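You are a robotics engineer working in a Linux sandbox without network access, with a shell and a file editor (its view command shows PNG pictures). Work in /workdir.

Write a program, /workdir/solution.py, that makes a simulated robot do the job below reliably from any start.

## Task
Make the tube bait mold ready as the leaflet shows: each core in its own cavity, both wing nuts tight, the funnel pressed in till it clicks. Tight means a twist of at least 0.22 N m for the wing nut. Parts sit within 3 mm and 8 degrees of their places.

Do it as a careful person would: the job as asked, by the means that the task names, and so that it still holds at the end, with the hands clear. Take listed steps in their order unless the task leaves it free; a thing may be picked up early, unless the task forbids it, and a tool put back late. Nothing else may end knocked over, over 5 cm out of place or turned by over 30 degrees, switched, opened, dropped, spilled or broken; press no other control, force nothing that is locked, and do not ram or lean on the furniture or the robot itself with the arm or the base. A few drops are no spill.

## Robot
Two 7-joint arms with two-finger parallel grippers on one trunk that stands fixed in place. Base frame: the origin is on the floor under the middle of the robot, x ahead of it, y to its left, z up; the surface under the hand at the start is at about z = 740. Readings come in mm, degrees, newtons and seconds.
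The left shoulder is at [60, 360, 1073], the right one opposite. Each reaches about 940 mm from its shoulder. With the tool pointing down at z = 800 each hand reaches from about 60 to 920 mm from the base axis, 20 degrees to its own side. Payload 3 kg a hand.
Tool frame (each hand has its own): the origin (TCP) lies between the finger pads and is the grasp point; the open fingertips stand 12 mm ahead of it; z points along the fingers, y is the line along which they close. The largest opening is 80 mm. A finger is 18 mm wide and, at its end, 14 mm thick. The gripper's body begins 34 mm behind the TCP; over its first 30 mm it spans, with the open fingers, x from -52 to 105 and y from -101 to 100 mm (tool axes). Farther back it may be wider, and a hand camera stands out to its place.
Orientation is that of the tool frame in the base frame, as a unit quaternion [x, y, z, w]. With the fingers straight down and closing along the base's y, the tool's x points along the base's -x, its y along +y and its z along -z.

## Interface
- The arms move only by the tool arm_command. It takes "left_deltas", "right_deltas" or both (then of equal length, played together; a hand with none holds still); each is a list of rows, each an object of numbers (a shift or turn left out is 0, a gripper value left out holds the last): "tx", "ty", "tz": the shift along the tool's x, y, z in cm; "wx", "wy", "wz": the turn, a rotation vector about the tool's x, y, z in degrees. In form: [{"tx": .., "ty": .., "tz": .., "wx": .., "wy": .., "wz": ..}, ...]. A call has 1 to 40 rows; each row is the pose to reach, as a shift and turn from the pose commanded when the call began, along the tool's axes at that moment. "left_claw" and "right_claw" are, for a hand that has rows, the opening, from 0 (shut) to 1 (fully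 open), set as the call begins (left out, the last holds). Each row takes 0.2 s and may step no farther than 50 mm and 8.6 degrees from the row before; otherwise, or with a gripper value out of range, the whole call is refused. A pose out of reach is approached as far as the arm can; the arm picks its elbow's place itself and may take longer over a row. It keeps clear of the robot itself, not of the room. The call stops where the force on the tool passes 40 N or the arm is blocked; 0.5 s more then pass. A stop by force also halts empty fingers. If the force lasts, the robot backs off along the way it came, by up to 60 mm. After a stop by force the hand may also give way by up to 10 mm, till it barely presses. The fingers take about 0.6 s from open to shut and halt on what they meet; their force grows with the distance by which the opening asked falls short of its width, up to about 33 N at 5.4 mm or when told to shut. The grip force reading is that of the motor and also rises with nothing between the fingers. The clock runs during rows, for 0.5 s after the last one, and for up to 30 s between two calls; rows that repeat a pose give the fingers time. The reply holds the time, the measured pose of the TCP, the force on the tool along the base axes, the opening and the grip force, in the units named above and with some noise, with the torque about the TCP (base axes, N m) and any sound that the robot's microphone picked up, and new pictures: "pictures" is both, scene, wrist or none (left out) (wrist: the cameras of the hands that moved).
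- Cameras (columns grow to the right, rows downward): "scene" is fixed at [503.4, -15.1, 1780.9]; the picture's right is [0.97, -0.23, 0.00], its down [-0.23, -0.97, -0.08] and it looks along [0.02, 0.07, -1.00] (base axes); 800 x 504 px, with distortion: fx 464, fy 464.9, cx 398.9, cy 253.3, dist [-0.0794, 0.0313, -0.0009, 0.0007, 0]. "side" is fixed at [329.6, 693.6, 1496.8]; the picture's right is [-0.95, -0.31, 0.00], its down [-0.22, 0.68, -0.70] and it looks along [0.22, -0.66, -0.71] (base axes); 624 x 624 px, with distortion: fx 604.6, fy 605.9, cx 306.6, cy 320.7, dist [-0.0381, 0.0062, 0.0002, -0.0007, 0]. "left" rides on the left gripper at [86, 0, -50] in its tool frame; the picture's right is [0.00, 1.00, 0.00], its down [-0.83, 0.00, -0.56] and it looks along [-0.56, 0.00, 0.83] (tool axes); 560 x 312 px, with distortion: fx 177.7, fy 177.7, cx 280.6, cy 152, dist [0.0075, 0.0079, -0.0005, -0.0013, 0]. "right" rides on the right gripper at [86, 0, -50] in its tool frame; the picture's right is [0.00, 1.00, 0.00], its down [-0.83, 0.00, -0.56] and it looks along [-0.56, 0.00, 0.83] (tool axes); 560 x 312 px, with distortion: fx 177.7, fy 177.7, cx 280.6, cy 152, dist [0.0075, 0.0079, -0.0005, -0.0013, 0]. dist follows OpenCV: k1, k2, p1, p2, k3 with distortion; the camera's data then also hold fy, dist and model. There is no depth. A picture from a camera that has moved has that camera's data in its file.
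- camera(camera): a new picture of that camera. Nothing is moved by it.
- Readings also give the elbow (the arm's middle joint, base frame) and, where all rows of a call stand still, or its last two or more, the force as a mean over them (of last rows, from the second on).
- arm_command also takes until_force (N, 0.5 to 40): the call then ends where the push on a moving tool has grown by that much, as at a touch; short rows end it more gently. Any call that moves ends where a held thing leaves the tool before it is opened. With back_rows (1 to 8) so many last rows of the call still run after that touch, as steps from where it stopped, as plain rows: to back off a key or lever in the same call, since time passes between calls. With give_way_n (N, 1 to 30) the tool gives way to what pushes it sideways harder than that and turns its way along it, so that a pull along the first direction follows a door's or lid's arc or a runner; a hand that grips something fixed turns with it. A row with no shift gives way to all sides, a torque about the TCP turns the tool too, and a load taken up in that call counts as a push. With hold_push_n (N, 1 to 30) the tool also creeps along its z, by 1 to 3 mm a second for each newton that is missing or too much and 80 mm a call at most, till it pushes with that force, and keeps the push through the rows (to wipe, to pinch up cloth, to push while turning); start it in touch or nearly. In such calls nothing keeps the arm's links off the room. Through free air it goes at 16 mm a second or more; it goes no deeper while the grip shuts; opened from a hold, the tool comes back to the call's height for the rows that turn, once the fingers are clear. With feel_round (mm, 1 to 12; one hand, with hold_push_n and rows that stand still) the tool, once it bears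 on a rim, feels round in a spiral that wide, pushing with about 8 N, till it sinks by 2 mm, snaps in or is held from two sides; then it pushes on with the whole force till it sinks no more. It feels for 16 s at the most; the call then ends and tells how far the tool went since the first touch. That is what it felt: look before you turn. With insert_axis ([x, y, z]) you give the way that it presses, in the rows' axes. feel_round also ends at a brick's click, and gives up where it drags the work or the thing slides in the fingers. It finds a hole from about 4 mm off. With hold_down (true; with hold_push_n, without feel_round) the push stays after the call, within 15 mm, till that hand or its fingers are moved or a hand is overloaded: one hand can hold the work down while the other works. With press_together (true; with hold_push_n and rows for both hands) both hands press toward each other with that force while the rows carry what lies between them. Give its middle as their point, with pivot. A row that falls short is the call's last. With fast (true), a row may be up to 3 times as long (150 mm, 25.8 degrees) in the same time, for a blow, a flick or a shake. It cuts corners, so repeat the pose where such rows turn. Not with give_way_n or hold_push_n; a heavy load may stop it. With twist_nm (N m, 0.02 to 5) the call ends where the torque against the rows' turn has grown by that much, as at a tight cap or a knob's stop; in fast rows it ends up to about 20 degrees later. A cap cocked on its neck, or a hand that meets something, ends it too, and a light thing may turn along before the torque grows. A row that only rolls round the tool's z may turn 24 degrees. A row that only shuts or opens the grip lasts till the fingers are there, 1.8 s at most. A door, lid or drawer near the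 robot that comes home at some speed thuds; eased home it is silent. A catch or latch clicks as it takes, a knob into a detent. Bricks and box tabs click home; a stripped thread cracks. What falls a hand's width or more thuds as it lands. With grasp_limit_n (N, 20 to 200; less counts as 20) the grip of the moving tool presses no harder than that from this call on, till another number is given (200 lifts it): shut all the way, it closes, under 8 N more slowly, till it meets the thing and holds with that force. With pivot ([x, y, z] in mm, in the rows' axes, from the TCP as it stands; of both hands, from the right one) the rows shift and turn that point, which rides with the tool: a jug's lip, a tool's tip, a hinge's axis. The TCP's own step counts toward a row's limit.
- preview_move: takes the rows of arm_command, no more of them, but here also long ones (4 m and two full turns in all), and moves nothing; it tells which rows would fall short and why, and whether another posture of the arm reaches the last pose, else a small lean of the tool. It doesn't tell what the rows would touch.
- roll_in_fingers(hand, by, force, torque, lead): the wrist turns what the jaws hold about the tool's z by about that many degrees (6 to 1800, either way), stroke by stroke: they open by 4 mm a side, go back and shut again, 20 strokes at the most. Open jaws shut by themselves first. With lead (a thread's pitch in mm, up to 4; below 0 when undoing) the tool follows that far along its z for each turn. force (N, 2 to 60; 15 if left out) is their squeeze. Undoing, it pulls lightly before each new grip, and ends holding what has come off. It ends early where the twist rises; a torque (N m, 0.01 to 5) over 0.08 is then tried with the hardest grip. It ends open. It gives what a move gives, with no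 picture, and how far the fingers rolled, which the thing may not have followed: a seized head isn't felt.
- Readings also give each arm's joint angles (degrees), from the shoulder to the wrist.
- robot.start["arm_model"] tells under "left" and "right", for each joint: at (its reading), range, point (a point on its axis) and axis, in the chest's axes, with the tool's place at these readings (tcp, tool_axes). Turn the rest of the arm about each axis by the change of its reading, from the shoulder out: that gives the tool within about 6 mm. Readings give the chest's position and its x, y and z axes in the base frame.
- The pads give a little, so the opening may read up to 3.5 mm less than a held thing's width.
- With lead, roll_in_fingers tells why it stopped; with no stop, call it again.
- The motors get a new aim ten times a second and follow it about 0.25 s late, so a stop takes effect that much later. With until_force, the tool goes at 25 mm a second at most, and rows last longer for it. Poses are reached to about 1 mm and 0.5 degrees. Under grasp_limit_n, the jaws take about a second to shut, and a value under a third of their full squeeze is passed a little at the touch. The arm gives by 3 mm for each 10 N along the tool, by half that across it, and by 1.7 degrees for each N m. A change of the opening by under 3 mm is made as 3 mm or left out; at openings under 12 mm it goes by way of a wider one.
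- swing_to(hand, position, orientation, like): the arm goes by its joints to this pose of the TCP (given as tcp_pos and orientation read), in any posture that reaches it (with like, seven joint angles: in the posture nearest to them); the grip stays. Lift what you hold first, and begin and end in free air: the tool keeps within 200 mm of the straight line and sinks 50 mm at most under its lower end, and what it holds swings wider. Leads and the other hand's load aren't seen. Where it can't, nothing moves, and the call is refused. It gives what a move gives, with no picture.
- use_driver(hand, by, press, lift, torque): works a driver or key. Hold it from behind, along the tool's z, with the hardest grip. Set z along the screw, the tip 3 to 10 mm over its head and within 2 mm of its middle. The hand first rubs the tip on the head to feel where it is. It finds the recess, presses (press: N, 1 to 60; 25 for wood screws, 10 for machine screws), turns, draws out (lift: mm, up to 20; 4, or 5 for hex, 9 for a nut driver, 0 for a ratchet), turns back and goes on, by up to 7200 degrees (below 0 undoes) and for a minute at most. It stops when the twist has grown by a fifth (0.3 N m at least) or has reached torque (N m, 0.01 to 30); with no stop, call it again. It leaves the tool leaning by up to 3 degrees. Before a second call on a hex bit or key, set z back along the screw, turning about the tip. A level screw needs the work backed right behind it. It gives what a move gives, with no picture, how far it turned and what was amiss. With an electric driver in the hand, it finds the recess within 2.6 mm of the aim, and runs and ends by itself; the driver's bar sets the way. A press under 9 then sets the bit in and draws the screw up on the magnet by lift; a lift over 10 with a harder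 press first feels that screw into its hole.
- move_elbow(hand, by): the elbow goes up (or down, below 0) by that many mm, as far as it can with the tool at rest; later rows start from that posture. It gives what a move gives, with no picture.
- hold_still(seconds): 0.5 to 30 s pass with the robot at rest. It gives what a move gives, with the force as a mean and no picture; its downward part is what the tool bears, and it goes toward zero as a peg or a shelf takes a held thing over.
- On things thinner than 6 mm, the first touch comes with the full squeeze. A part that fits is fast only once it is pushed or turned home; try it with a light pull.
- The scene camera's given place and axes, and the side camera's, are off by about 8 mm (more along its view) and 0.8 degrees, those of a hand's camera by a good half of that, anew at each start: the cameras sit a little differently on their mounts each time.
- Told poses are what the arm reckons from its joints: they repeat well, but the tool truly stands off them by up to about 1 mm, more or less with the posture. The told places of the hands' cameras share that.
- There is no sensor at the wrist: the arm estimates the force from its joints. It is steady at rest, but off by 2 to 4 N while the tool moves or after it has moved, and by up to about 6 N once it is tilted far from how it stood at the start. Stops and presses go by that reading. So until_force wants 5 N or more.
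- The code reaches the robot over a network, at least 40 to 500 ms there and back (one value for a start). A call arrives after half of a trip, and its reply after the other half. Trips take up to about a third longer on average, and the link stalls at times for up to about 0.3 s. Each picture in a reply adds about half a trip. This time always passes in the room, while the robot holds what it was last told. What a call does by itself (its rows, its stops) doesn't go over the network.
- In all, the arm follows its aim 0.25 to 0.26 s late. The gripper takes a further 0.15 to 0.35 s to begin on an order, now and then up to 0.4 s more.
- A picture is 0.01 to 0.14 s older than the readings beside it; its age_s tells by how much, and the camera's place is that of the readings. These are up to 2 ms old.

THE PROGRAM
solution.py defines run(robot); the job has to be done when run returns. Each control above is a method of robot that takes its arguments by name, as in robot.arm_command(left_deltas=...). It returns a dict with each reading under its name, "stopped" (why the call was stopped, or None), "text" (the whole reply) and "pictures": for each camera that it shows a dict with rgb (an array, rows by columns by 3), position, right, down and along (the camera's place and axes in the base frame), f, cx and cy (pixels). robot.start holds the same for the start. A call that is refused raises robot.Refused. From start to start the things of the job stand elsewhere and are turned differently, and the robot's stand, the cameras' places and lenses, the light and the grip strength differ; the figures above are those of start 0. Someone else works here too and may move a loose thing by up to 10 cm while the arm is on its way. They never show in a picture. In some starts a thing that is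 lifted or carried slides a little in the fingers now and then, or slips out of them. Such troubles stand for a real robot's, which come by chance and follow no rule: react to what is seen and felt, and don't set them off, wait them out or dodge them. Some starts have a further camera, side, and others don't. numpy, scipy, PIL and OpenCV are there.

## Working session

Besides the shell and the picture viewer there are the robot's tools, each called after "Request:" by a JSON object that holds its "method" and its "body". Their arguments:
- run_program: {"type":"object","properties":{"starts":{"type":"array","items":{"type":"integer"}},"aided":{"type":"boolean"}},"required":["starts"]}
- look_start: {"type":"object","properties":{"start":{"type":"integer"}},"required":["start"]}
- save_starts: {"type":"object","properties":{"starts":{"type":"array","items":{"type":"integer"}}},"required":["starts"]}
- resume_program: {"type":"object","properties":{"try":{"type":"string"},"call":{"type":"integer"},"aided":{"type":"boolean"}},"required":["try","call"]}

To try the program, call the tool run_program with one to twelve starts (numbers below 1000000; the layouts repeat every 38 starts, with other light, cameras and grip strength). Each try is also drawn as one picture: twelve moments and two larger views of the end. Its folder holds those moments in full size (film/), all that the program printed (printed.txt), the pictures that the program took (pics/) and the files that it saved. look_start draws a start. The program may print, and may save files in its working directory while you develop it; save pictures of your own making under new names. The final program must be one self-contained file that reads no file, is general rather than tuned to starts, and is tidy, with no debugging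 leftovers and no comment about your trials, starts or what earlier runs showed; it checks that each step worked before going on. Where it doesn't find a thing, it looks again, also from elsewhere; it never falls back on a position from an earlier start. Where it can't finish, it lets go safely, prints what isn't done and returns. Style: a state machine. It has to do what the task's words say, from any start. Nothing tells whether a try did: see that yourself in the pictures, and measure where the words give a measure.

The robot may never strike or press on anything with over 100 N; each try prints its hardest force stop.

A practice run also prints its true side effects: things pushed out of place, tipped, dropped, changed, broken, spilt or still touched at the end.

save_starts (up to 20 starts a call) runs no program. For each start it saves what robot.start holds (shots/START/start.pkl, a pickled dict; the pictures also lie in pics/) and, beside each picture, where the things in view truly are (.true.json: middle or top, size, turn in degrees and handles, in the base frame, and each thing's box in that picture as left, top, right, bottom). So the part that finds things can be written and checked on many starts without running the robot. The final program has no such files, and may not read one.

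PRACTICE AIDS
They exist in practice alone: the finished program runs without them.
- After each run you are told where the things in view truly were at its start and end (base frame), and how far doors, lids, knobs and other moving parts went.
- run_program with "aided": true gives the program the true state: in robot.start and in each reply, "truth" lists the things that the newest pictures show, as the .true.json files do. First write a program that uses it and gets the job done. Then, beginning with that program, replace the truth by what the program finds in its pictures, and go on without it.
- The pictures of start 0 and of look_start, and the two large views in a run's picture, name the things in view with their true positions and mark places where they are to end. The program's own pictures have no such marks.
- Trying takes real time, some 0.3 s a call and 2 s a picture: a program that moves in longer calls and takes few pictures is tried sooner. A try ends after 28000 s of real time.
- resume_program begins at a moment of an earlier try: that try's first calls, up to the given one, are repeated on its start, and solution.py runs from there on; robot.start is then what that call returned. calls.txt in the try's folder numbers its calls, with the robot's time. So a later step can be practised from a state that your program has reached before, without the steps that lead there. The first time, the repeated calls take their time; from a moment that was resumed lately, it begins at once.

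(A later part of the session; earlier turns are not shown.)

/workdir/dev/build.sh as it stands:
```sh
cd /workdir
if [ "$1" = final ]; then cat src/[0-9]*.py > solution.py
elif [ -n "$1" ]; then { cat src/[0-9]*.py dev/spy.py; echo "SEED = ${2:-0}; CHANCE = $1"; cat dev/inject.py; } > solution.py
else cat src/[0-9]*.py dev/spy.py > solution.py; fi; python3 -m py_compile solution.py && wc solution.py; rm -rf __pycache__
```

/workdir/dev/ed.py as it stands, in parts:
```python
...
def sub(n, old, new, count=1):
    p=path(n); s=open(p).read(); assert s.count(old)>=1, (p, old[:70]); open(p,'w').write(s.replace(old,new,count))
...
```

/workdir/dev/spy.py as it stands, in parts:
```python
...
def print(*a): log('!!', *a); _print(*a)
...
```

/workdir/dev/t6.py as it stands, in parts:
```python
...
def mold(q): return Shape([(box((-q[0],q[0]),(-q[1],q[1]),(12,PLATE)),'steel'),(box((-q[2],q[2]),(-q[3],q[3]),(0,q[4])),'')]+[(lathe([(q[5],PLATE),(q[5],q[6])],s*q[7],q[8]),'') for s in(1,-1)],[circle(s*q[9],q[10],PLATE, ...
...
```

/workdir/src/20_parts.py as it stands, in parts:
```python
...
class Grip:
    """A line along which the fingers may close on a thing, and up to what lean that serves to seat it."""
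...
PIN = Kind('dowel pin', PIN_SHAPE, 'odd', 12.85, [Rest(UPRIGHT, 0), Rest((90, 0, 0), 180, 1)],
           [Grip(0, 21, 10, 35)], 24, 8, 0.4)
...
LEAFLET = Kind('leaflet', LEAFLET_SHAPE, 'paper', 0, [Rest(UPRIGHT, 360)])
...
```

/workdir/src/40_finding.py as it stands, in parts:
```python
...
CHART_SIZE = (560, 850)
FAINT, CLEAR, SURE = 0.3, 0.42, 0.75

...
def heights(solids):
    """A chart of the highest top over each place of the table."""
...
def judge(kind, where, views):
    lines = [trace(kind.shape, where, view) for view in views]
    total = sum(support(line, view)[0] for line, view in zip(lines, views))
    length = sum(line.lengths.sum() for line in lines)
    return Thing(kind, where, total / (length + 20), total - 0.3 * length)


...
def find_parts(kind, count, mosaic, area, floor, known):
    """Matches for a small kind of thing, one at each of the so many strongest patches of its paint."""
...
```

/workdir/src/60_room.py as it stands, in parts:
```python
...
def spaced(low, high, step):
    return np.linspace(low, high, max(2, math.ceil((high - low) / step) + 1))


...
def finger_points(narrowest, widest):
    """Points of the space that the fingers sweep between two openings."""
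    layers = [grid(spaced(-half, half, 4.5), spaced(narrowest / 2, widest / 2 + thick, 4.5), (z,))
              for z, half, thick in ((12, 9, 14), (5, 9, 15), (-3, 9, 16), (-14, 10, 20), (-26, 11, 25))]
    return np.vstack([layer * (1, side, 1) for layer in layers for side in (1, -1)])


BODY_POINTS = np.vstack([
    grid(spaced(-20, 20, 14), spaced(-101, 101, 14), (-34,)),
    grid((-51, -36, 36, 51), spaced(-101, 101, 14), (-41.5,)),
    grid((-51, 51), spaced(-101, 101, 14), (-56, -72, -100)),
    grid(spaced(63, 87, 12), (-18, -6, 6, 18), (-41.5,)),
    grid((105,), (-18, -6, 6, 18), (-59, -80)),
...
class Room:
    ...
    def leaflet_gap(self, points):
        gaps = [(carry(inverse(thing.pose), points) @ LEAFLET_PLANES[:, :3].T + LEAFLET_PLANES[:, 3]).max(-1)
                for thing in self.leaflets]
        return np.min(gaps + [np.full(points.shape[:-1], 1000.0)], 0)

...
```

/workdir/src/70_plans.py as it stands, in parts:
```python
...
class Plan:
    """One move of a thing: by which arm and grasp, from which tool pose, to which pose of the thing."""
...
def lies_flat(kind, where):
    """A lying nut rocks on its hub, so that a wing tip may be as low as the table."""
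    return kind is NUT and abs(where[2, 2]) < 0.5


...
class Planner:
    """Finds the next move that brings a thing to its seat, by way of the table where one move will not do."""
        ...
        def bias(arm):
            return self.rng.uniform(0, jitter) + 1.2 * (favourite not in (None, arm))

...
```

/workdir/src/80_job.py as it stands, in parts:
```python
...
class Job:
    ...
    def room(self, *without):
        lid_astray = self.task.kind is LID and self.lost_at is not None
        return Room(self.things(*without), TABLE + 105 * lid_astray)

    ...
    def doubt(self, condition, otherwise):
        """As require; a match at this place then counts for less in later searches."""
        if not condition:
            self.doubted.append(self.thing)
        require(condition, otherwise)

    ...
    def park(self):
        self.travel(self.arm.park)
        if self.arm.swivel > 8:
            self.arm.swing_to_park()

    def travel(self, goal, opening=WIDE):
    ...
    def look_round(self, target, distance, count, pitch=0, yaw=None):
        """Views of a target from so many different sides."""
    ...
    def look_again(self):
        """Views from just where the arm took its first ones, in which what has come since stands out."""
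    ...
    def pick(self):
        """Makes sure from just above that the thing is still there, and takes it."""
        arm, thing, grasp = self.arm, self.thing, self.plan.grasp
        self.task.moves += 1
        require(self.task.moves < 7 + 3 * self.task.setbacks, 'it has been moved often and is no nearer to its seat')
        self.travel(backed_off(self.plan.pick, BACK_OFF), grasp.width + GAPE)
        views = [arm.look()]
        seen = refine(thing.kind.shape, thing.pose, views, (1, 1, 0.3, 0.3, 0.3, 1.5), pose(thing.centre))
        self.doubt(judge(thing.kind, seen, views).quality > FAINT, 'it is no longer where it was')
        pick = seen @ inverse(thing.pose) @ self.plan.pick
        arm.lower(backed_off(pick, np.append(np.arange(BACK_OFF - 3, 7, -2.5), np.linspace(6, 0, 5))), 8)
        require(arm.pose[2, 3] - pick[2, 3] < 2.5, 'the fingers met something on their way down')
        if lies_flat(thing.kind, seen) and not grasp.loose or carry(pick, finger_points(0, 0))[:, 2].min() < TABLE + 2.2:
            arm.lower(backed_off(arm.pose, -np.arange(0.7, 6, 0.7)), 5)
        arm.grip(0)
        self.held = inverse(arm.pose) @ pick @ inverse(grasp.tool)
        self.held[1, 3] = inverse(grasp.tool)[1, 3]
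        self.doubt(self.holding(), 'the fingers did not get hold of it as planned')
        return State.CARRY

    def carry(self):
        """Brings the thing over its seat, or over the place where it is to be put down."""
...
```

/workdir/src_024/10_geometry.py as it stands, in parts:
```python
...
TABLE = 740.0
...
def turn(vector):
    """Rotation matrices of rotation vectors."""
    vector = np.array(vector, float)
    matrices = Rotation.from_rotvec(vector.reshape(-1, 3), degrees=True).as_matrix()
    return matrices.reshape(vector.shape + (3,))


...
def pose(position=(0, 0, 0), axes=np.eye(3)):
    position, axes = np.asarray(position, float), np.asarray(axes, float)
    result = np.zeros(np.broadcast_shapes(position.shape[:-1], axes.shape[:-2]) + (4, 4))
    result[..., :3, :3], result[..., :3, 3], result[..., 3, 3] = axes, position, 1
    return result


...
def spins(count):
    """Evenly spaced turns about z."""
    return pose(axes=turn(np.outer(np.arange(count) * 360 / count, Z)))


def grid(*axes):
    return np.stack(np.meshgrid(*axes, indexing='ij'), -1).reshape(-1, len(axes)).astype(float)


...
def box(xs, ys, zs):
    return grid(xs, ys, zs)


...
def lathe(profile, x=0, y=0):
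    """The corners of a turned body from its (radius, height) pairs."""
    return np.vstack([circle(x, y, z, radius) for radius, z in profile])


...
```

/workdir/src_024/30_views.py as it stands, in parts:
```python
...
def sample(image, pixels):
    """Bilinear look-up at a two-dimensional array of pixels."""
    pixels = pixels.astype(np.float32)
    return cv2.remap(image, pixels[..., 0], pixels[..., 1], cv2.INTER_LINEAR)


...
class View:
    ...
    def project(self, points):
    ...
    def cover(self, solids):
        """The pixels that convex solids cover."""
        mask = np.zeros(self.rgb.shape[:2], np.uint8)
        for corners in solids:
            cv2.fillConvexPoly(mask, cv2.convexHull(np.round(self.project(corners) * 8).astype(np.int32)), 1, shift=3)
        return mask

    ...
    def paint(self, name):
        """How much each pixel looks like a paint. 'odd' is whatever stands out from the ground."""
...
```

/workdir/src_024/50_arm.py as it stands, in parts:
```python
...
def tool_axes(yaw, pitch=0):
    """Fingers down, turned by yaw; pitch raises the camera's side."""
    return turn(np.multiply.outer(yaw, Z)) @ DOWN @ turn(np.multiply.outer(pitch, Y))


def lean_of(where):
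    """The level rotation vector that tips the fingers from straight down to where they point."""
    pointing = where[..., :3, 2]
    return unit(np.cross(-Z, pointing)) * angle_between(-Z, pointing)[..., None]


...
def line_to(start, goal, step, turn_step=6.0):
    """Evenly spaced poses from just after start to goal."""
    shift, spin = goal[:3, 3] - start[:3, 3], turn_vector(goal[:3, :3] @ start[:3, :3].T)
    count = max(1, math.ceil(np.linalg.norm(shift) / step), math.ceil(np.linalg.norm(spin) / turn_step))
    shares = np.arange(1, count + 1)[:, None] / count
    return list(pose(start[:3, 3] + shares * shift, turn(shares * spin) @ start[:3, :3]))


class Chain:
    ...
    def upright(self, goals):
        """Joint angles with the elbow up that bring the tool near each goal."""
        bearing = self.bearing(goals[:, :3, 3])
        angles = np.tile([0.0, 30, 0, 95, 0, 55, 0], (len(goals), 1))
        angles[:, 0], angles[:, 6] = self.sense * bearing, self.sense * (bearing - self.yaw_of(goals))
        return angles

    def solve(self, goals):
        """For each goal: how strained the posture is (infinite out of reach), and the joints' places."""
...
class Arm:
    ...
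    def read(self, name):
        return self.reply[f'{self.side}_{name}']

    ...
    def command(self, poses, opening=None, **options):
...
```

```bash
cd /workdir && cat dev/ed.py && cat dev/spy.py && awk 'length>120 {print FILENAME": "FNR": "length}' src/*.py | wc -l; python3 - <<'E'
import re,ast,glob
src=''.join(open(f).read() for f in sorted(glob.glob('src/[0-9]*.py')))
t=ast.parse(src)
names=set()
for n in ast.walk(t):
    if isinstance(n,(ast.FunctionDef,ast.ClassDef)): names.add(n.name)
for n in t.body:
    if isinstance(n,ast.Assign):
        for x in ast.walk(n.targets[0]):
            if isinstance(x,ast.Name): names.add(x.id)
for k in sorted(names):
    c=len(re.findall(r'\b'+k+r'\b',src))
    if c<2: print(k,c)
E
python3 -m pyflakes --version; python3 -m pycodestyle --version
```

```text
import glob
def path(n): return glob.glob('/workdir/src/%s_*'%n)[0]
def sub(n, old, new, count=1):
    p=path(n); s=open(p).read(); assert s.count(old)>=1, (p, old[:70]); open(p,'w').write(s.replace(old,new,count))
def between(n, a, b, new):
    p=path(n); s=open(p).read(); i=s.index(a); j=s.index(b,i); open(p,'w').write(s[:i]+new+s[j:])


# ================================================================ DEV ONLY
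import pickle, time, sys, traceback
np.set_printoptions(suppress=True, precision=1, linewidth=220)
_out = open('out.txt', 'w'); _pics = open('pics.pkl', 'wb'); _t0 = time.time(); _S = {'truth': [], 'n': 0, 'calls': 0, 'state': '', 'clock': 0}
_print = print
def log(*a): _out.write(' '.join(map(str, a)) + '\n'); _out.flush()
def print(*a): log('!!', *a); _print(*a)
_KNOWN = ('clock', 'left_', 'right_', 'chest', 'left joints', 'right joints', 'pictures')
class _Spy:
    def __init__(s, r): s.r = r; s.start = r.start; s.Refused = r.Refused
    def __getattr__(s, n):
        f = getattr(s.r, n)
        def call(**k):
            r = f(**k); _S['calls'] += 1; _S['clock'] = r.get('clock', _S['clock']); h = 'left' if 'left_deltas' in k or k.get('hand') == 'left' else 'right'
            if r.get('pictures') and 'truth' in r: _S['truth'] = r['truth']
            extra = [l.split('; the commanded')[0][:150] for l in r['text'].split('\n') if not l.startswith(_KNOWN) and l.strip()]
            opts = {a: (round(b, 2) if isinstance(b, float) else b) for a, b in k.items() if 'deltas' not in a and a != 'insert_axis'}
            if h + '_tcp_pos' in r: log('      c%d' % _S['calls'], h[0], len(k.get(h + '_deltas', [])), opts or '', r[h + '_tcp_pos'], 'F', r[h + '_wrist_force'], 'Mz', r[h + '_wrist_torque'][2], 'w', r[h + '_grip_width'], 'q', np.round(r[h + '_joint angles']).astype(int), extra or '')
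            return r
        return call
def _vs(t):
    N = {'upper half': 'upper mold half', 'funnel': 'sprue funnel', 'rack': 'pin rack', 'leaflet': 'mold leaflet'}.get(t.kind.name, 'mold core' if 'core' in t.kind.name else t.kind.name)
    k = t.kind
    for c in CORES + [PIN, FUNNEL]:
        if c.name == k.name: k = c
    m = spot(t.pose, (k.shape.corners.min(0) + k.shape.corners.max(0)) / 2)
    if N == 'mold leaflet': m = spot(t.pose, (0, 96.5, 132))
    T = [u for u in _S['truth'] if u['name'] == N]
    s = '%s q%.2f %s yaw %.0f tilt %.0f' % (t.kind.name, t.quality, m, heading(t.pose), angle_between(t.pose[:3, 2], Z))
    if T:
        u = min(T, key=lambda u: math.dist(u['centre'], m)); s += ' | off %s yaw %.0f tilt %.0f' % (m - u['centre'], u['yaw'], u['tilt'])
    return s
def _wrap(owner, name, after):
    f = owner[name] if isinstance(owner, dict) else getattr(owner, name)
    def g(*a, **k):
        r = f(*a, **k); after(r, *a); return r
    if isinstance(owner, dict): owner[name] = g
    else: setattr(owner, name, g)
def _keep(v, arm):
    v.n = _S['n']; _S['n'] += 1
    p = dict(v.picture); p['rgb'] = None
    pickle.dump(dict(n=v.n, state=_S['state'], task=_S['job'].task.name, side=arm.side, pic=p, tool=v.tool, opening=v.opening, truth=_S['truth'], told=arm.camera.told_mount, err=arm.camera.mount_error.copy(), tint=arm.camera.table_tint, call=_S['calls']), _pics); _pics.flush()
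    log('    pic', v.n)
def _fit(tag, t, views):
    pickle.dump(dict(fit=tag, kind=t.kind.name, pose=t.pose, q=t.quality, views=[v.n for v in views], task=_S['job'].task.name, state=_S['state']), _pics); _pics.flush()
    log('  ', tag, _vs(t), [v.n for v in views])
_wrap(Arm, 'look', _keep)
_G = globals()
_wrap(_G, 'locate_again', lambda r, t, l, v: _fit('again', r, v))
_wrap(_G, 'locate_held', lambda r, k, w, v: (_fit('held', r, [v]), log('      moved', (inverse(v.tool) @ r.pose)[:3, 3] - (inverse(v.tool) @ w)[:3, 3], turn_vector(v.tool[:3, :3].T @ r.pose[:3, :3] @ w[:3, :3].T @ v.tool[:3, :3]))))
_wrap(_G, 'find_leaflet', lambda r, m, a: _fit('leaflet', r, m.views))
_wrap(_G, 'find_lid', lambda r, m, *a: _fit('lid', r, best_views(m.views, r.centre, 4)))
_wrap(_G, 'find_slab', lambda r, k, m, *a: _fit('slab', r, best_views(m.views, r.centre, 4)))
_wrap(_G, 'judge', lambda r, k, w, v: _S.__setitem__('judged', (r, v)) or (sys._getframe(2).f_code.co_name in ('pick', 'calibrate') and _fit('judge', r, v)))
_wrap(Task, 'sighted', lambda r, t, m, v: _fit('sighted ' + ('yes' if r else 'NO') + ' d%s' % (_S['judged'][0].pose[:3, 3] - (m @ t.seat)[:3, 3]), *_S['judged']))
_wrap(Job, 'sight_mold', lambda r, j, v, *a: log('   mold', r[:3, 3], 'moved', r[:3, 3] - j.arm.mold[:3, 3], '%.2f' % (heading(r) - heading(j.arm.mold))))
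_wrap(Job, 'replan', lambda r, j, *a: log('   plan NONE') if not j.plan else log('   plan', j.plan.arm.side, 'cost %.1f' % j.plan.cost, 'seats' if j.plan.seats else 'to %s' % j.thing.kind.centre(j.plan.goal), 'loose' * j.plan.grasp.loose, 'w', j.plan.grasp.width, 'pick', j.plan.pick[:3, 3], 'lean', lean_of(j.plan.pick)[:2], lean_of(j.plan.goal @ j.plan.grasp.tool)[:2]))
_wrap(Job, 'find', lambda r, j: [_fit('found', t, best_views(j.views, t.centre, 3)) for t in j.loose])
_wrap(Job, 'calibrate', lambda r, j: [log('   cal', a.side, a.mold[:3, 3], '%.2f' % heading(a.mold), a.camera.mount_error) for a in j.arms])
def _state(name):
    f = getattr(Job, name)
    def g(self):
        _S['state'] = name; _S['job'] = self
        log('%s %s  [call %d clock %.0f real %.0f]' % (name.upper(), self.task.name, _S['calls'], _S['clock'], time.time() - _t0))
        return f(self)
    setattr(Job, name, g)
for _s in State:
    if _s is not State.END: _state(_s.name.lower())
def run(robot):
    _S['truth'] = robot.start.get('truth', [])
    try: Job(_Spy(robot)).run()
    except Exception: log(traceback.format_exc()); raise
    log('END [call %d clock %.0f real %.0f pics %d]' % (_S['calls'], _S['clock'], time.time() - _t0, _S['n']))
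25
calibrate 1
check 1
choose 1
explore 1
find 1
inspect 1
press 1
recover 1
review 1
set_down 1
tighten 1
python3.13: No module named pyflakes
python3.13: No module named pycodestyle
```

```bash
cd /workdir && cp -r src src_027 && awk 'length>120 {print FILENAME":"FNR": "$0}' src/*.py
```

```text
src/20_parts.py:31:         solids += [(box((94 * side, 116 * side), (-12, 12), (0, 3)), ''), (lathe([(4.5, 3), (4.5, 5.5)], 106 * side), '')]
src/20_parts.py:135:         tips = [tilt * spin[:3, 0] for tilt in tilts for spin in spins(max(1, round(18 * math.sin(math.radians(tilt)))))]
src/20_parts.py:183:                 cost = (span / 50 + 5 * skew + max(high - low - span - 1, 0) / 1.5 + np.linalg.norm(ends.mean(0)[::2]) / 8
src/20_parts.py:200:            [Grip(0, 31, 22, 15), Grip(90, 31, 22, 15, 0.7), Grip(45, 31, 22, 15, 1), Grip(135, 31, 22, 15, 1)], plain=0.52)
src/30_views.py:129:         covered = cv2.dilate(self.cover([solid for thing in things for solid in thing.solids]), np.ones((9, 9), np.uint8))
src/30_views.py:188:     """For each shift of an outline, whole or point by point: how many pixels lie along edges and bound its own paint."""
src/30_views.py:197:         inside, outside = (sample(view.paint(paint), pixels[own] + step * line.normals[own, None]) for step in (-1.5, 1.8))
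src/40_finding.py:60:             self.pixels.append(np.vstack([np.clip(view.project(strip), -9, 9999).round().astype(np.int16) for strip in strips]))
src/50_arm.py:62:         return np.hypot(across, shoulder[..., 2] - hand[2]) / (math.dist(self.shoulder, elbow) + math.dist(elbow, wrist))
src/50_arm.py:88:             step = (effect @ np.linalg.solve(np.swapaxes(effect, 1, 2) @ effect + 0.05 * np.eye(6), error[..., None]))[..., 0]
src/50_arm.py:132:         self.reply = self.robot.swing_to(hand=self.side, position=self.park[:3, 3].tolist(), orientation=quaternion.tolist(),
src/50_arm.py:169:             if not self.command(line_to(self.pose, poses[first], 45, 8) + list(poses[first + 1:first + 36]), until_force=force):
src/50_arm.py:179:         options[f'{self.side}_deltas'] = [{'wz': angle * k / count, 'tz': advance / 10 * k / count} for k in range(1, count + 1)]
src/60_room.py:37:         self.tops = heights([solid for thing in things if thing.kind is not LEAFLET for solid in thing.solids]).clip(least)
src/60_room.py:58:         return np.minimum(self.leaflet_gap(carry(poses, tips)).min(1), self.leaflet_gap(carry(poses, BODY_POINTS[::2])).min(1) - 7)
src/60_room.py:76:             stops = [pose(end[:3, 3] - np.clip(end[0, 3] - 380, 0, pull) * X, turn(-upright * lean_of(end)) @ end[:3, :3])
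src/70_plans.py:133:             found += [Plan(arm, grasp, tool, cost + bias(arm)) for grasp, tool, cost in zip(grasps, tools, costs) if np.isfinite(cost)]
src/70_plans.py:162:         """For each roomy place, arm and attitude of the thing: the easiest ways to put it there, or let it fall so far."""
src/80_job.py:137:         return self.area * (np.min([np.linalg.norm(places - arm.chain.shoulder[:2], axis=2) for arm in self.arms], 0) < reach)
src/80_job.py:141:         return Planner(task.kind, self.arms, self.room(self.thing, *without), self.area, self.mold.pose @ task.seat, self.rng)
src/80_job.py:259:                 self.travel(pose(arm.park[:3, 3] + (ahead + 40, -inward * arm.outward, 0), tool_axes(yaw * arm.outward)))
src/80_job.py:277:         targets = grid(*[spaced(low + 100, high - 100, 250) for low, high in zip(places.min(0), places.max(0))], (TABLE,))
src/80_job.py:285:             views = self.look_again() if repeat else [view for target in own for view in self.look_round(target, 280, 1, 18, 0)]
src/80_job.py:336:             matches = list(find_parts(kind, wanted.count(kind) + (14 if kind is PIN else 3), mosaic, area, floor, known))
src/80_job.py:405:         if lies_flat(thing.kind, seen) and not grasp.loose or carry(pick, finger_points(0, 0))[:, 2].min() < TABLE + 2.2:
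```

```bash
cd /workdir && python3 - <<'E'
exec(open('dev/ed.py').read())
sub('20',"""        solids += [(box((94 * side, 116 * side), (-12, 12), (0, 3)), ''), (lathe([(4.5, 3), (4.5, 5.5)], 106 * side), '')]
""","""        lug, bolt = box((94 * side, 116 * side), (-12, 12), (0, 3)), lathe([(4.5, 3), (4.5, 5.5)], 106 * side)
        solids += [(lug, ''), (bolt, '')]
""")
sub('20',"""        tips = [tilt * spin[:3, 0] for tilt in tilts for spin in spins(max(1, round(18 * math.sin(math.radians(tilt)))))]
""","""        tips = [tilt * spin[:3, 0] for tilt in tilts
                for spin in spins(max(1, round(18 * math.sin(math.radians(tilt)))))]
""")
sub('20',"""                cost = (span / 50 + 5 * skew + max(high - low - span - 1, 0) / 1.5 + np.linalg.norm(ends.mean(0)[::2]) / 8
                        + np.linalg.norm(np.clip(ends - origin, (-9, 0, 5), (9, 0, 12)) - 5 * Z, axis=1).max() / 8)
""","""                off_middle = np.linalg.norm(ends.mean(0)[::2])
                off_pad = np.linalg.norm(np.clip(ends - origin, (-9, 0, 5), (9, 0, 12)) - 5 * Z, axis=1).max()
                cost = span / 50 + 5 * skew + max(high - low - span - 1, 0) / 1.5 + off_middle / 8 + off_pad / 8
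""")
sub('20',"""           [Grip(0, 31, 22, 15), Grip(90, 31, 22, 15, 0.7), Grip(45, 31, 22, 15, 1), Grip(135, 31, 22, 15, 1)], plain=0.52)
""","""           [Grip(0, 31, 22, 15), Grip(90, 31, 22, 15, 0.7), Grip(45, 31, 22, 15, 1), Grip(135, 31, 22, 15, 1)],
           plain=0.52)
""")
sub('30',"""        covered = cv2.dilate(self.cover([solid for thing in things for solid in thing.solids]), np.ones((9, 9), np.uint8))
""","""        solids = [solid for thing in things for solid in thing.solids]
        covered = cv2.dilate(self.cover(solids), np.ones((9, 9), np.uint8))
""")
sub('30','''"""For each shift of an outline, whole or point by point: how many pixels lie along edges and bound its own paint."""''',
 '''"""For each shift of an outline, whole or point by point: how many pixels lie on edges and bound its paint."""''')
sub('30',"""        inside, outside = (sample(view.paint(paint), pixels[own] + step * line.normals[own, None]) for step in (-1.5, 1.8))
""","""        inside, outside = (sample(view.paint(paint), pixels[own] + step * line.normals[own, None])
                           for step in (-1.5, 1.8))
""")
sub('40',"""            self.pixels.append(np.vstack([np.clip(view.project(strip), -9, 9999).round().astype(np.int16) for strip in strips]))
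""","""            pixels = [np.clip(view.project(strip), -9, 9999).round().astype(np.int16) for strip in strips]
            self.pixels.append(np.vstack(pixels))
""")
sub('50',"""        return np.hypot(across, shoulder[..., 2] - hand[2]) / (math.dist(self.shoulder, elbow) + math.dist(elbow, wrist))
""","""        length = math.dist(self.shoulder, elbow) + math.dist(elbow, wrist)
        return np.hypot(across, shoulder[..., 2] - hand[2]) / length
""")
sub('50',"""            step = (effect @ np.linalg.solve(np.swapaxes(effect, 1, 2) @ effect + 0.05 * np.eye(6), error[..., None]))[..., 0]
""","""            damped = np.swapaxes(effect, 1, 2) @ effect + 0.05 * np.eye(6)
            step = (effect @ np.linalg.solve(damped, error[..., None]))[..., 0]
""")
sub('50',"""        self.reply = self.robot.swing_to(hand=self.side, position=self.park[:3, 3].tolist(), orientation=quaternion.tolist(),
                                         like=self.chain.upright(self.park[None])[0].tolist())
""","""        posture = self.chain.upright(self.park[None])[0]
        self.reply = self.robot.swing_to(hand=self.side, position=self.park[:3, 3].tolist(),
                                         orientation=quaternion.tolist(), like=posture.tolist())
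""")
sub('50',"""            if not self.command(line_to(self.pose, poses[first], 45, 8) + list(poses[first + 1:first + 36]), until_force=force):
""","""            piece = line_to(self.pose, poses[first], 45, 8) + list(poses[first + 1:first + 36])
            if not self.command(piece, until_force=force):
""")
sub('50',"""        options[f'{self.side}_deltas'] = [{'wz': angle * k / count, 'tz': advance / 10 * k / count} for k in range(1, count + 1)]
""","""        options[f'{self.side}_deltas'] = [{'wz': angle * k / count, 'tz': advance / 10 * k / count}
                                          for k in range(1, count + 1)]
""")
sub('60',"""        self.tops = heights([solid for thing in things if thing.kind is not LEAFLET for solid in thing.solids]).clip(least)
""","""        solids = [solid for thing in things if thing.kind is not LEAFLET for solid in thing.solids]
        self.tops = heights(solids).clip(least)
""")
sub('60',"""        return np.minimum(self.leaflet_gap(carry(poses, tips)).min(1), self.leaflet_gap(carry(poses, BODY_POINTS[::2])).min(1) - 7)
""","""        return np.minimum(self.leaflet_gap(carry(poses, tips)).min(1),
                          self.leaflet_gap(carry(poses, BODY_POINTS[::2])).min(1) - 7)
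""")
sub('60',"""            stops = [pose(end[:3, 3] - np.clip(end[0, 3] - 380, 0, pull) * X, turn(-upright * lean_of(end)) @ end[:3, :3])
                     for end in (start, goal)]
""","""            stops = [pose(end[:3, 3] - np.clip(end[0, 3] - 380, 0, pull) * X,
                          turn(-upright * lean_of(end)) @ end[:3, :3]) for end in (start, goal)]
""")
sub('70',"""            found += [Plan(arm, grasp, tool, cost + bias(arm)) for grasp, tool, cost in zip(grasps, tools, costs) if np.isfinite(cost)]
""","""            found += [Plan(arm, grasp, tool, cost + bias(arm))
                      for grasp, tool, cost in zip(grasps, tools, costs) if np.isfinite(cost)]
""")
sub('70','''"""For each roomy place, arm and attitude of the thing: the easiest ways to put it there, or let it fall so far."""''',
 '''"""For each roomy place, arm and attitude: the easiest ways to put the thing there, or let it fall so far."""''')
sub('80',"""        return self.area * (np.min([np.linalg.norm(places - arm.chain.shoulder[:2], axis=2) for arm in self.arms], 0) < reach)
""","""        nearest = np.min([np.linalg.norm(places - arm.chain.shoulder[:2], axis=2) for arm in self.arms], 0)
        return self.area * (nearest < reach)
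""")
sub('80',"""        return Planner(task.kind, self.arms, self.room(self.thing, *without), self.area, self.mold.pose @ task.seat, self.rng)
""","""        room = self.room(self.thing, *without)
        return Planner(task.kind, self.arms, room, self.area, self.mold.pose @ task.seat, self.rng)
""")
sub('80',"""                self.travel(pose(arm.park[:3, 3] + (ahead + 40, -inward * arm.outward, 0), tool_axes(yaw * arm.outward)))
""","""                place = arm.park[:3, 3] + (ahead + 40, -inward * arm.outward, 0)
                self.travel(pose(place, tool_axes(yaw * arm.outward)))
""")
sub('80',"""        targets = grid(*[spaced(low + 100, high - 100, 250) for low, high in zip(places.min(0), places.max(0))], (TABLE,))
""","""        xs, ys = (spaced(low + 100, high - 100, 250) for low, high in zip(places.min(0), places.max(0)))
        targets = grid(xs, ys, (TABLE,))
""")
sub('80',"""            views = self.look_again() if repeat else [view for target in own for view in self.look_round(target, 280, 1, 18, 0)]
""","""            if repeat:
                views = self.look_again()
            else:
                views = [view for target in own for view in self.look_round(target, 280, 1, 18, 0)]
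""")
sub('80',"""            matches = list(find_parts(kind, wanted.count(kind) + (14 if kind is PIN else 3), mosaic, area, floor, known))
""","""            count = wanted.count(kind) + (14 if kind is PIN else 3)
            matches = list(find_parts(kind, count, mosaic, area, floor, known))
""")
sub('80',"""        if lies_flat(thing.kind, seen) and not grasp.loose or carry(pick, finger_points(0, 0))[:, 2].min() < TABLE + 2.2:
""","""        skims_table = carry(pick, finger_points(0, 0))[:, 2].min() < TABLE + 2.2
        if skims_table or lies_flat(thing.kind, seen) and not grasp.loose:
""")
sub('40',"FAINT, CLEAR, SURE = 0.3, 0.42, 0.75","ABSENT, FAINT, CLEAR, SURE = 0.17, 0.3, 0.42, 0.75")
sub('80',"judge(thing.kind, seen, views).quality > FAINT, 'it is no longer where it was'","judge(thing.kind, seen, views).quality > (ABSENT if thing.kind is PIN else FAINT),\n                   'it is no longer where it was'")
E
awk 'length>120 {print FILENAME":"FNR": "$0}' src/*.py; grep -h "judge " runs/02[3567]*/out.txt | grep -v "lower half" | awk '{k=$2" "$3; for(i=1;i<=NF;i++) if ($i ~ /^q-?[0-9]/) q=substr($i,2); print k, q}' | sed 's/ q-\?[0-9.]* / /' | sort | awk '{k=$1" "($3==""?"":$2); q=$NF; n[k]++; a[k]=a[k]" "q} END{for(k in n) print k, n[k], substr(a[k],1,100)}'
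```

```text
dowel pin 107  -0.03 0.26 0.28 0.34 0.37 0.39 0.46 0.49 0.49 0.52 0.54 0.56 0.59 0.61 0.64 0.64 0.68 0.69 0.70 0.7
yellow core 20  0.01 0.88 0.90 0.92 0.92 0.93 0.93 0.95 0.96 0.97 0.97 0.97 1.00 1.01 1.03 1.04 1.04 1.05 1.10 1.14
upper half 17  0.74 0.79 0.81 0.81 0.83 0.85 0.85 0.87 0.88 0.89 0.89 0.89 0.89 0.93 0.93 0.98 0.99
red core 27  1.00 1.02 1.03 1.03 1.04 1.05 1.05 1.06 1.08 1.10 1.12 1.12 1.16 1.16 1.16 1.17 1.17 1.19 1.19 1.19
wing nut 187  0.52 0.53 0.54 0.54 0.55 0.63 0.72 0.74 0.78 0.79 0.80 0.81 0.82 0.83 0.83 0.84 0.84 0.84 0.84 0.85
blue core 33  0.93 0.96 0.96 0.97 0.97 0.98 0.98 0.98 0.98 0.99 1.01 1.02 1.02 1.02 1.03 1.03 1.03 1.03 1.03 1.04
green core 32  0.00 0.63 0.74 0.78 0.79 0.81 0.82 0.84 0.85 0.87 0.88 0.88 0.88 0.89 0.89 0.90 0.91 0.91 0.91 0.91
funnel  59  0.91 0.94 0.94 0.95 0.95 0.96 0.97 0.97 0.98 0.98 0.99 1.00 1.01 1.01 1.01 1.02 1.03 1.04 1.04 1.05
```

```bash
cd /workdir && python3 - <<'E'
exec(open('dev/ed.py').read())
sub('80',"""        self.doubt(judge(thing.kind, seen, views).quality > (ABSENT if thing.kind is PIN else FAINT),
                   'it is no longer where it was')
""","""        least = ABSENT if thing.kind is PIN else FAINT
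        self.doubt(judge(thing.kind, seen, views).quality > least, 'it is no longer where it was')
""")
E
sh dev/build.sh final; df -h /workdir | tail -1; du -sh runs
```

```text
 2016 11712 97710 solution.py
/dev/vda        252G  6.1G   76G   8% /
4.3G	runs
```

Request:
{"method": "run_program", "body": {"starts": [100,101,102,103,104,105,106,107], "aided": false}}

```text
start 100: the program ran to its end; ended at 1380 s after 605 calls; force stops 0; side effects: none; picture: runs/028_start100/film.png
truly, at the start (base frame, mm): mold core middle [656.0, 181.0, 751.0], turned 157.0 degrees; mold core middle [770.0, 303.0, 751.0], turned -130.0 degrees; mold core middle [479.0, 336.0, 751.0], turned -17.0 degrees; mold core middle [473.0, 250.0, 751.0], turned 149.0 degrees; dowel pin middle [518.0, -198.0, 753.0], turned 105.0 degrees; dowel pin middle [762.0, -375.0, 753.0], turned -29.0 degrees; upper mold half middle [495.0, -66.0, 763.0], turned 109.0 degrees; wing nut middle [613.0, -160.0, 748.0], turned -70.0 degrees; wing nut middle [465.0, -231.0, 748.0], turned -60.0 degrees; sprue funnel middle [731.0, -108.0, 751.0], turned 42.0 degrees; pin rack middle [715.0, -230.0, 748.0], turned -90.0 degrees; mold leaflet middle [920.0, 70.0, 873.0], turned -93.0 degrees
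truly, at the end (base frame, mm): mold core middle [601.0, 72.0, 771.0], turned -90.0 degrees; mold core middle [604.0, 44.0, 771.0], turned -90.0 degrees; mold core middle [606.0, 16.0, 771.0], turned -90.0 degrees; mold core middle [609.0, -11.0, 771.0], turned -89.0 degrees; dowel pin middle [650.0, 99.0, 770.0], turned 60.0 degrees; dowel pin middle [650.0, -38.0, 770.0], turned -59.0 degrees; upper mold half middle [621.0, 31.0, 791.0], turned -90.0 degrees; wing nut middle [614.0, 98.0, 795.0], turned -66.0 degrees; wing nut middle [614.0, -38.0, 795.0], turned -70.0 degrees; sprue funnel middle [655.0, 31.0, 791.0], turned -162.0 degrees
The mold is ready.

start 101: the program ran to its end; ended at 1606 s after 617 calls; force stops 0; side effects: none; picture: runs/028_start101/film.png
truly, at the start (base frame, mm): mold core middle [455.0, -35.0, 751.0], turned 44.0 degrees; mold core middle [732.0, 183.0, 751.0], turned -153.0 degrees; mold core middle [748.0, -47.0, 751.0], turned 62.0 degrees; mold core middle [586.0, 239.0, 751.0], turned -22.0 degrees; dowel pin middle [500.0, 98.0, 753.0], turned 68.0 degrees; dowel pin middle [479.0, -345.0, 753.0], turned 168.0 degrees; upper mold half middle [587.0, -242.0, 763.0], turned -89.0 degrees; wing nut middle [578.0, -408.0, 748.0], turned 115.0 degrees; wing nut middle [485.0, -151.0, 748.0], turned -145.0 degrees; sprue funnel middle [709.0, -146.0, 751.0], turned -126.0 degrees; pin rack middle [715.0, -280.0, 748.0], turned -90.0 degrees
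truly, at the end (base frame, mm): mold core middle [601.0, 22.0, 771.0], turned -91.0 degrees; mold core middle [603.0, -6.0, 771.0], turned -91.0 degrees; mold core middle [606.0, -34.0, 771.0], turned -90.0 degrees; mold core middle [608.0, -62.0, 771.0], turned -90.0 degrees; dowel pin middle [650.0, 48.0, 770.0], turned 83.0 degrees; dowel pin middle [650.0, -88.0, 770.0], turned 109.0 degrees; upper mold half middle [620.0, -20.0, 791.0], turned -90.0 degrees; wing nut middle [614.0, -88.0, 795.0], turned -102.0 degrees; wing nut middle [614.0, 48.0, 795.0], turned 85.0 degrees; sprue funnel middle [654.0, -20.0, 791.0], turned -137.0 degrees
funnel: it has slipped
The mold is ready.

start 102: the program ran to its end; ended at 1553 s after 596 calls; force stops 0; side effects: none; picture: runs/028_start102/film.png
truly, at the start (base frame, mm): mold core middle [566.0, -82.0, 751.0], turned 100.0 degrees; mold core middle [609.0, 308.0, 751.0], turned 41.0 degrees; mold core middle [777.0, 205.0, 751.0], turned 16.0 degrees; mold core middle [701.0, 264.0, 751.0], turned -91.0 degrees; dowel pin middle [820.0, -121.0, 753.0], turned -110.0 degrees; dowel pin middle [667.0, -75.0, 753.0], turned -3.0 degrees; upper mold half middle [624.0, -234.0, 763.0], turned 124.0 degrees; wing nut middle [591.0, 121.0, 748.0], turned 132.0 degrees; wing nut middle [806.0, -53.0, 748.0], turned -150.0 degrees; sprue funnel middle [749.0, -355.0, 751.0], turned -101.0 degrees; pin rack middle [815.0, -230.0, 748.0], turned -90.0 degrees; mold leaflet middle [976.0, -14.0, 873.0], turned -83.0 degrees
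truly, at the end (base frame, mm): mold core middle [701.0, 72.0, 771.0], turned -90.0 degrees; mold core middle [703.0, 44.0, 771.0], turned -90.0 degrees; mold core middle [706.0, 16.0, 771.0], turned -90.0 degrees; mold core middle [708.0, -12.0, 771.0], turned -90.0 degrees; dowel pin middle [750.0, -38.0, 770.0], turned -170.0 degrees; dowel pin middle [750.0, 99.0, 770.0], turned 149.0 degrees; upper mold half middle [720.0, 31.0, 791.0], turned -90.0 degrees; wing nut middle [714.0, 98.0, 795.0], turned 140.0 degrees; wing nut middle [714.0, -38.0, 795.0], turned 137.0 degrees; sprue funnel middle [754.0, 31.0, 791.0], turned 168.0 degrees
The mold is ready.

start 103: the program ran to its end; ended at 1932 s after 742 calls; force stops 0; side effects: none; picture: runs/028_start103/film.png
truly, at the start (base frame, mm): mold core middle [508.0, 273.0, 751.0], turned -16.0 degrees; mold core middle [618.0, 219.0, 751.0], turned 148.0 degrees; mold core middle [731.0, 275.0, 751.0], turned -127.0 degrees; mold core middle [473.0, 144.0, 751.0], turned -7.0 degrees; dowel pin middle [688.0, -64.0, 753.0], turned 78.0 degrees; dowel pin middle [778.0, 77.0, 753.0], turned -171.0 degrees; upper mold half middle [606.0, -167.0, 763.0], turned 91.0 degrees; wing nut middle [518.0, -58.0, 748.0], turned 110.0 degrees; wing nut middle [545.0, 8.0, 748.0], turned -179.0 degrees; sprue funnel middle [702.0, -294.0, 751.0], turned -163.0 degrees; pin rack middle [765.0, -180.0, 748.0], turned -90.0 degrees
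truly, at the end (base frame, mm): mold core middle [651.0, 122.0, 771.0], turned -90.0 degrees; mold core middle [654.0, 94.0, 771.0], turned -89.0 degrees; mold core middle [656.0, 66.0, 771.0], turned -91.0 degrees; mold core middle [658.0, 38.0, 771.0], turned -90.0 degrees; dowel pin middle [700.0, 12.0, 770.0], turned -12.0 degrees; dowel pin middle [700.0, 148.0, 770.0], turned 24.0 degrees; upper mold half middle [671.0, 80.0, 791.0], turned -90.0 degrees; wing nut middle [664.0, 12.0, 795.0], turned -5.0 degrees; wing nut middle [664.0, 148.0, 795.0], turned -18.0 degrees; sprue funnel middle [705.0, 80.0, 791.0], turned -145.0 degrees
yellow core: it is not where it was seen
funnel: it has slipped
The mold is ready.

start 104: the program ran to its end; ended at 1311 s after 578 calls; force stops 0; side effects: none; picture: runs/028_start104/film.png
truly, at the start (base frame, mm): mold core middle [629.0, 335.0, 751.0], turned -173.0 degrees; mold core middle [712.0, 201.0, 751.0], turned -173.0 degrees; mold core middle [467.0, 130.0, 751.0], turned 129.0 degrees; mold core middle [607.0, 261.0, 751.0], turned 0.0 degrees; dowel pin middle [762.0, -42.0, 753.0], turned 135.0 degrees; dowel pin middle [453.0, -167.0, 753.0], turned -79.0 degrees; upper mold half middle [505.0, -403.0, 763.0], turned 9.0 degrees; wing nut middle [575.0, -142.0, 748.0], turned 101.0 degrees; wing nut middle [586.0, -267.0, 748.0], turned -47.0 degrees; sprue funnel middle [728.0, -374.0, 751.0], turned 14.0 degrees; pin rack middle [715.0, -230.0, 748.0], turned -90.0 degrees; mold leaflet middle [936.0, 95.0, 873.0], turned -80.0 degrees
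truly, at the end (base frame, mm): mold core middle [601.0, 72.0, 771.0], turned -91.0 degrees; mold core middle [603.0, 44.0, 771.0], turned -90.0 degrees; mold core middle [606.0, 17.0, 771.0], turned -88.0 degrees; mold core middle [609.0, -12.0, 771.0], turned -90.0 degrees; dowel pin middle [650.0, 99.0, 770.0], turned 135.0 degrees; dowel pin middle [650.0, -37.0, 770.0], turned -112.0 degrees; upper mold half middle [620.0, 31.0, 791.0], turned -90.0 degrees; wing nut middle [614.0, 98.0, 795.0], turned 2.0 degrees; wing nut middle [614.0, -38.0, 795.0], turned 10.0 degrees; sprue funnel middle [654.0, 31.0, 791.0], turned 180.0 degrees
The mold is ready.

start 105: the program ran to its end; ended at 1957 s after 744 calls; force stops 0; side effects: none; picture: runs/028_start105/film.png
truly, at the start (base frame, mm): mold core middle [563.0, 56.0, 751.0], turned 153.0 degrees; mold core middle [572.0, 122.0, 751.0], turned -134.0 degrees; mold core middle [585.0, 374.0, 751.0], turned 138.0 degrees; mold core middle [634.0, 225.0, 751.0], turned -4.0 degrees; dowel pin middle [759.0, -39.0, 753.0], turned -116.0 degrees; dowel pin middle [790.0, 107.0, 753.0], turned -157.0 degrees; upper mold half middle [572.0, -273.0, 763.0], turned -164.0 degrees; wing nut middle [518.0, -73.0, 748.0], turned 51.0 degrees; wing nut middle [616.0, -456.0, 748.0], turned 73.0 degrees; sprue funnel middle [700.0, -323.0, 751.0], turned 107.0 degrees; pin rack middle [765.0, -280.0, 748.0], turned -90.0 degrees
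truly, at the end (base frame, mm): mold core middle [651.0, 22.0, 771.0], turned -90.0 degrees; mold core middle [654.0, -6.0, 771.0], turned -91.0 degrees; mold core middle [656.0, -34.0, 771.0], turned -90.0 degrees; mold core middle [658.0, -62.0, 771.0], turned -89.0 degrees; dowel pin middle [700.0, 48.0, 770.0], turned -146.0 degrees; dowel pin middle [700.0, -88.0, 770.0], turned -173.0 degrees; upper mold half middle [671.0, -20.0, 791.0], turned -90.0 degrees; wing nut middle [664.0, 48.0, 795.0], turned -26.0 degrees; wing nut middle [664.0, -88.0, 795.0], turned 161.0 degrees; sprue funnel middle [705.0, -20.0, 791.0], turned -180.0 degrees
green core: it has slipped
blue core: it has slipped
The mold is ready.

start 106: the program ran to its end; ended at 1252 s after 526 calls; force stops 0; side effects: none; picture: runs/028_start106/film.png
truly, at the start (base frame, mm): mold core middle [786.0, 46.0, 751.0], turned -33.0 degrees; mold core middle [549.0, 335.0, 751.0], turned -100.0 degrees; mold core middle [503.0, 270.0, 751.0], turned 144.0 degrees; mold core middle [723.0, 304.0, 751.0], turned -42.0 degrees; dowel pin middle [631.0, 227.0, 753.0], turned 105.0 degrees; dowel pin middle [744.0, 38.0, 753.0], turned 6.0 degrees; upper mold half middle [620.0, -256.0, 763.0], turned -96.0 degrees; wing nut middle [442.0, 218.0, 748.0], turned -160.0 degrees; wing nut middle [437.0, -127.0, 748.0], turned 111.0 degrees; sprue funnel middle [482.0, -273.0, 751.0], turned 160.0 degrees; pin rack middle [715.0, -180.0, 748.0], turned -90.0 degrees
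truly, at the end (base frame, mm): mold core middle [601.0, 122.0, 771.0], turned -90.0 degrees; mold core middle [603.0, 94.0, 771.0], turned -91.0 degrees; mold core middle [606.0, 66.0, 771.0], turned -90.0 degrees; mold core middle [609.0, 38.0, 771.0], turned -91.0 degrees; dowel pin middle [650.0, 148.0, 770.0], turned -150.0 degrees; dowel pin middle [650.0, 12.0, 770.0], turned -130.0 degrees; upper mold half middle [620.0, 79.0, 791.0], turned -90.0 degrees; wing nut middle [614.0, 148.0, 795.0], turned -177.0 degrees; wing nut middle [614.0, 12.0, 795.0], turned 5.0 degrees; sprue funnel middle [654.0, 79.0, 791.0], turned -179.0 degrees
The mold is ready.

start 107: the program ran to its end; ended at 1613 s after 641 calls; force stops 0; side effects: none; picture: runs/028_start107/film.png
truly, at the start (base frame, mm): mold core middle [709.0, 4.0, 751.0], turned -115.0 degrees; mold core middle [591.0, 358.0, 751.0], turned 43.0 degrees; mold core middle [600.0, 98.0, 751.0], turned -137.0 degrees; mold core middle [521.0, 175.0, 751.0], turned 57.0 degrees; dowel pin middle [416.0, 45.0, 753.0], turned 152.0 degrees; dowel pin middle [472.0, -289.0, 753.0], turned 118.0 degrees; upper mold half middle [577.0, -244.0, 763.0], turned -66.0 degrees; wing nut middle [437.0, -145.0, 748.0], turned 153.0 degrees; wing nut middle [781.0, -106.0, 748.0], turned 36.0 degrees; sprue funnel middle [692.0, -153.0, 751.0], turned 5.0 degrees; pin rack middle [715.0, -280.0, 748.0], turned -90.0 degrees
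truly, at the end (base frame, mm): mold core middle [601.0, 22.0, 771.0], turned -91.0 degrees; mold core middle [604.0, -6.0, 771.0], turned -91.0 degrees; mold core middle [606.0, -34.0, 771.0], turned -90.0 degrees; mold core middle [609.0, -62.0, 771.0], turned -90.0 degrees; dowel pin middle [650.0, 49.0, 770.0], turned 142.0 degrees; dowel pin middle [650.0, -88.0, 770.0], turned 119.0 degrees; upper mold half middle [620.0, -20.0, 791.0], turned -90.0 degrees; wing nut middle [614.0, -88.0, 795.0], turned 158.0 degrees; wing nut middle [614.0, 48.0, 795.0], turned -21.0 degrees; sprue funnel middle [654.0, -20.0, 791.0], turned -163.0 degrees
yellow core: it is no longer where it was
The mold is ready.
```

```bash
cd /workdir && ls runs/028_start103 && cat runs/028_start103/printed.txt && grep -c . runs/028_start103/calls.txt && grep -n -i "heard\|snap" runs/028_start10*/calls.txt | cut -c1-220 | head -20; tail -5 runs/028_start103/calls.txt | cut -c1-250
```

```text
calls.txt
film
film.png
pics
printed.txt
solution.py
yellow core: it is not where it was seen
funnel: it has slipped
The mold is ready.
742
738 1922.5 s arm_command
739 1923.6 s arm_command
740 1929.6 s arm_command
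741 1930.7 s arm_command
742 1932.0 s swing_to
```

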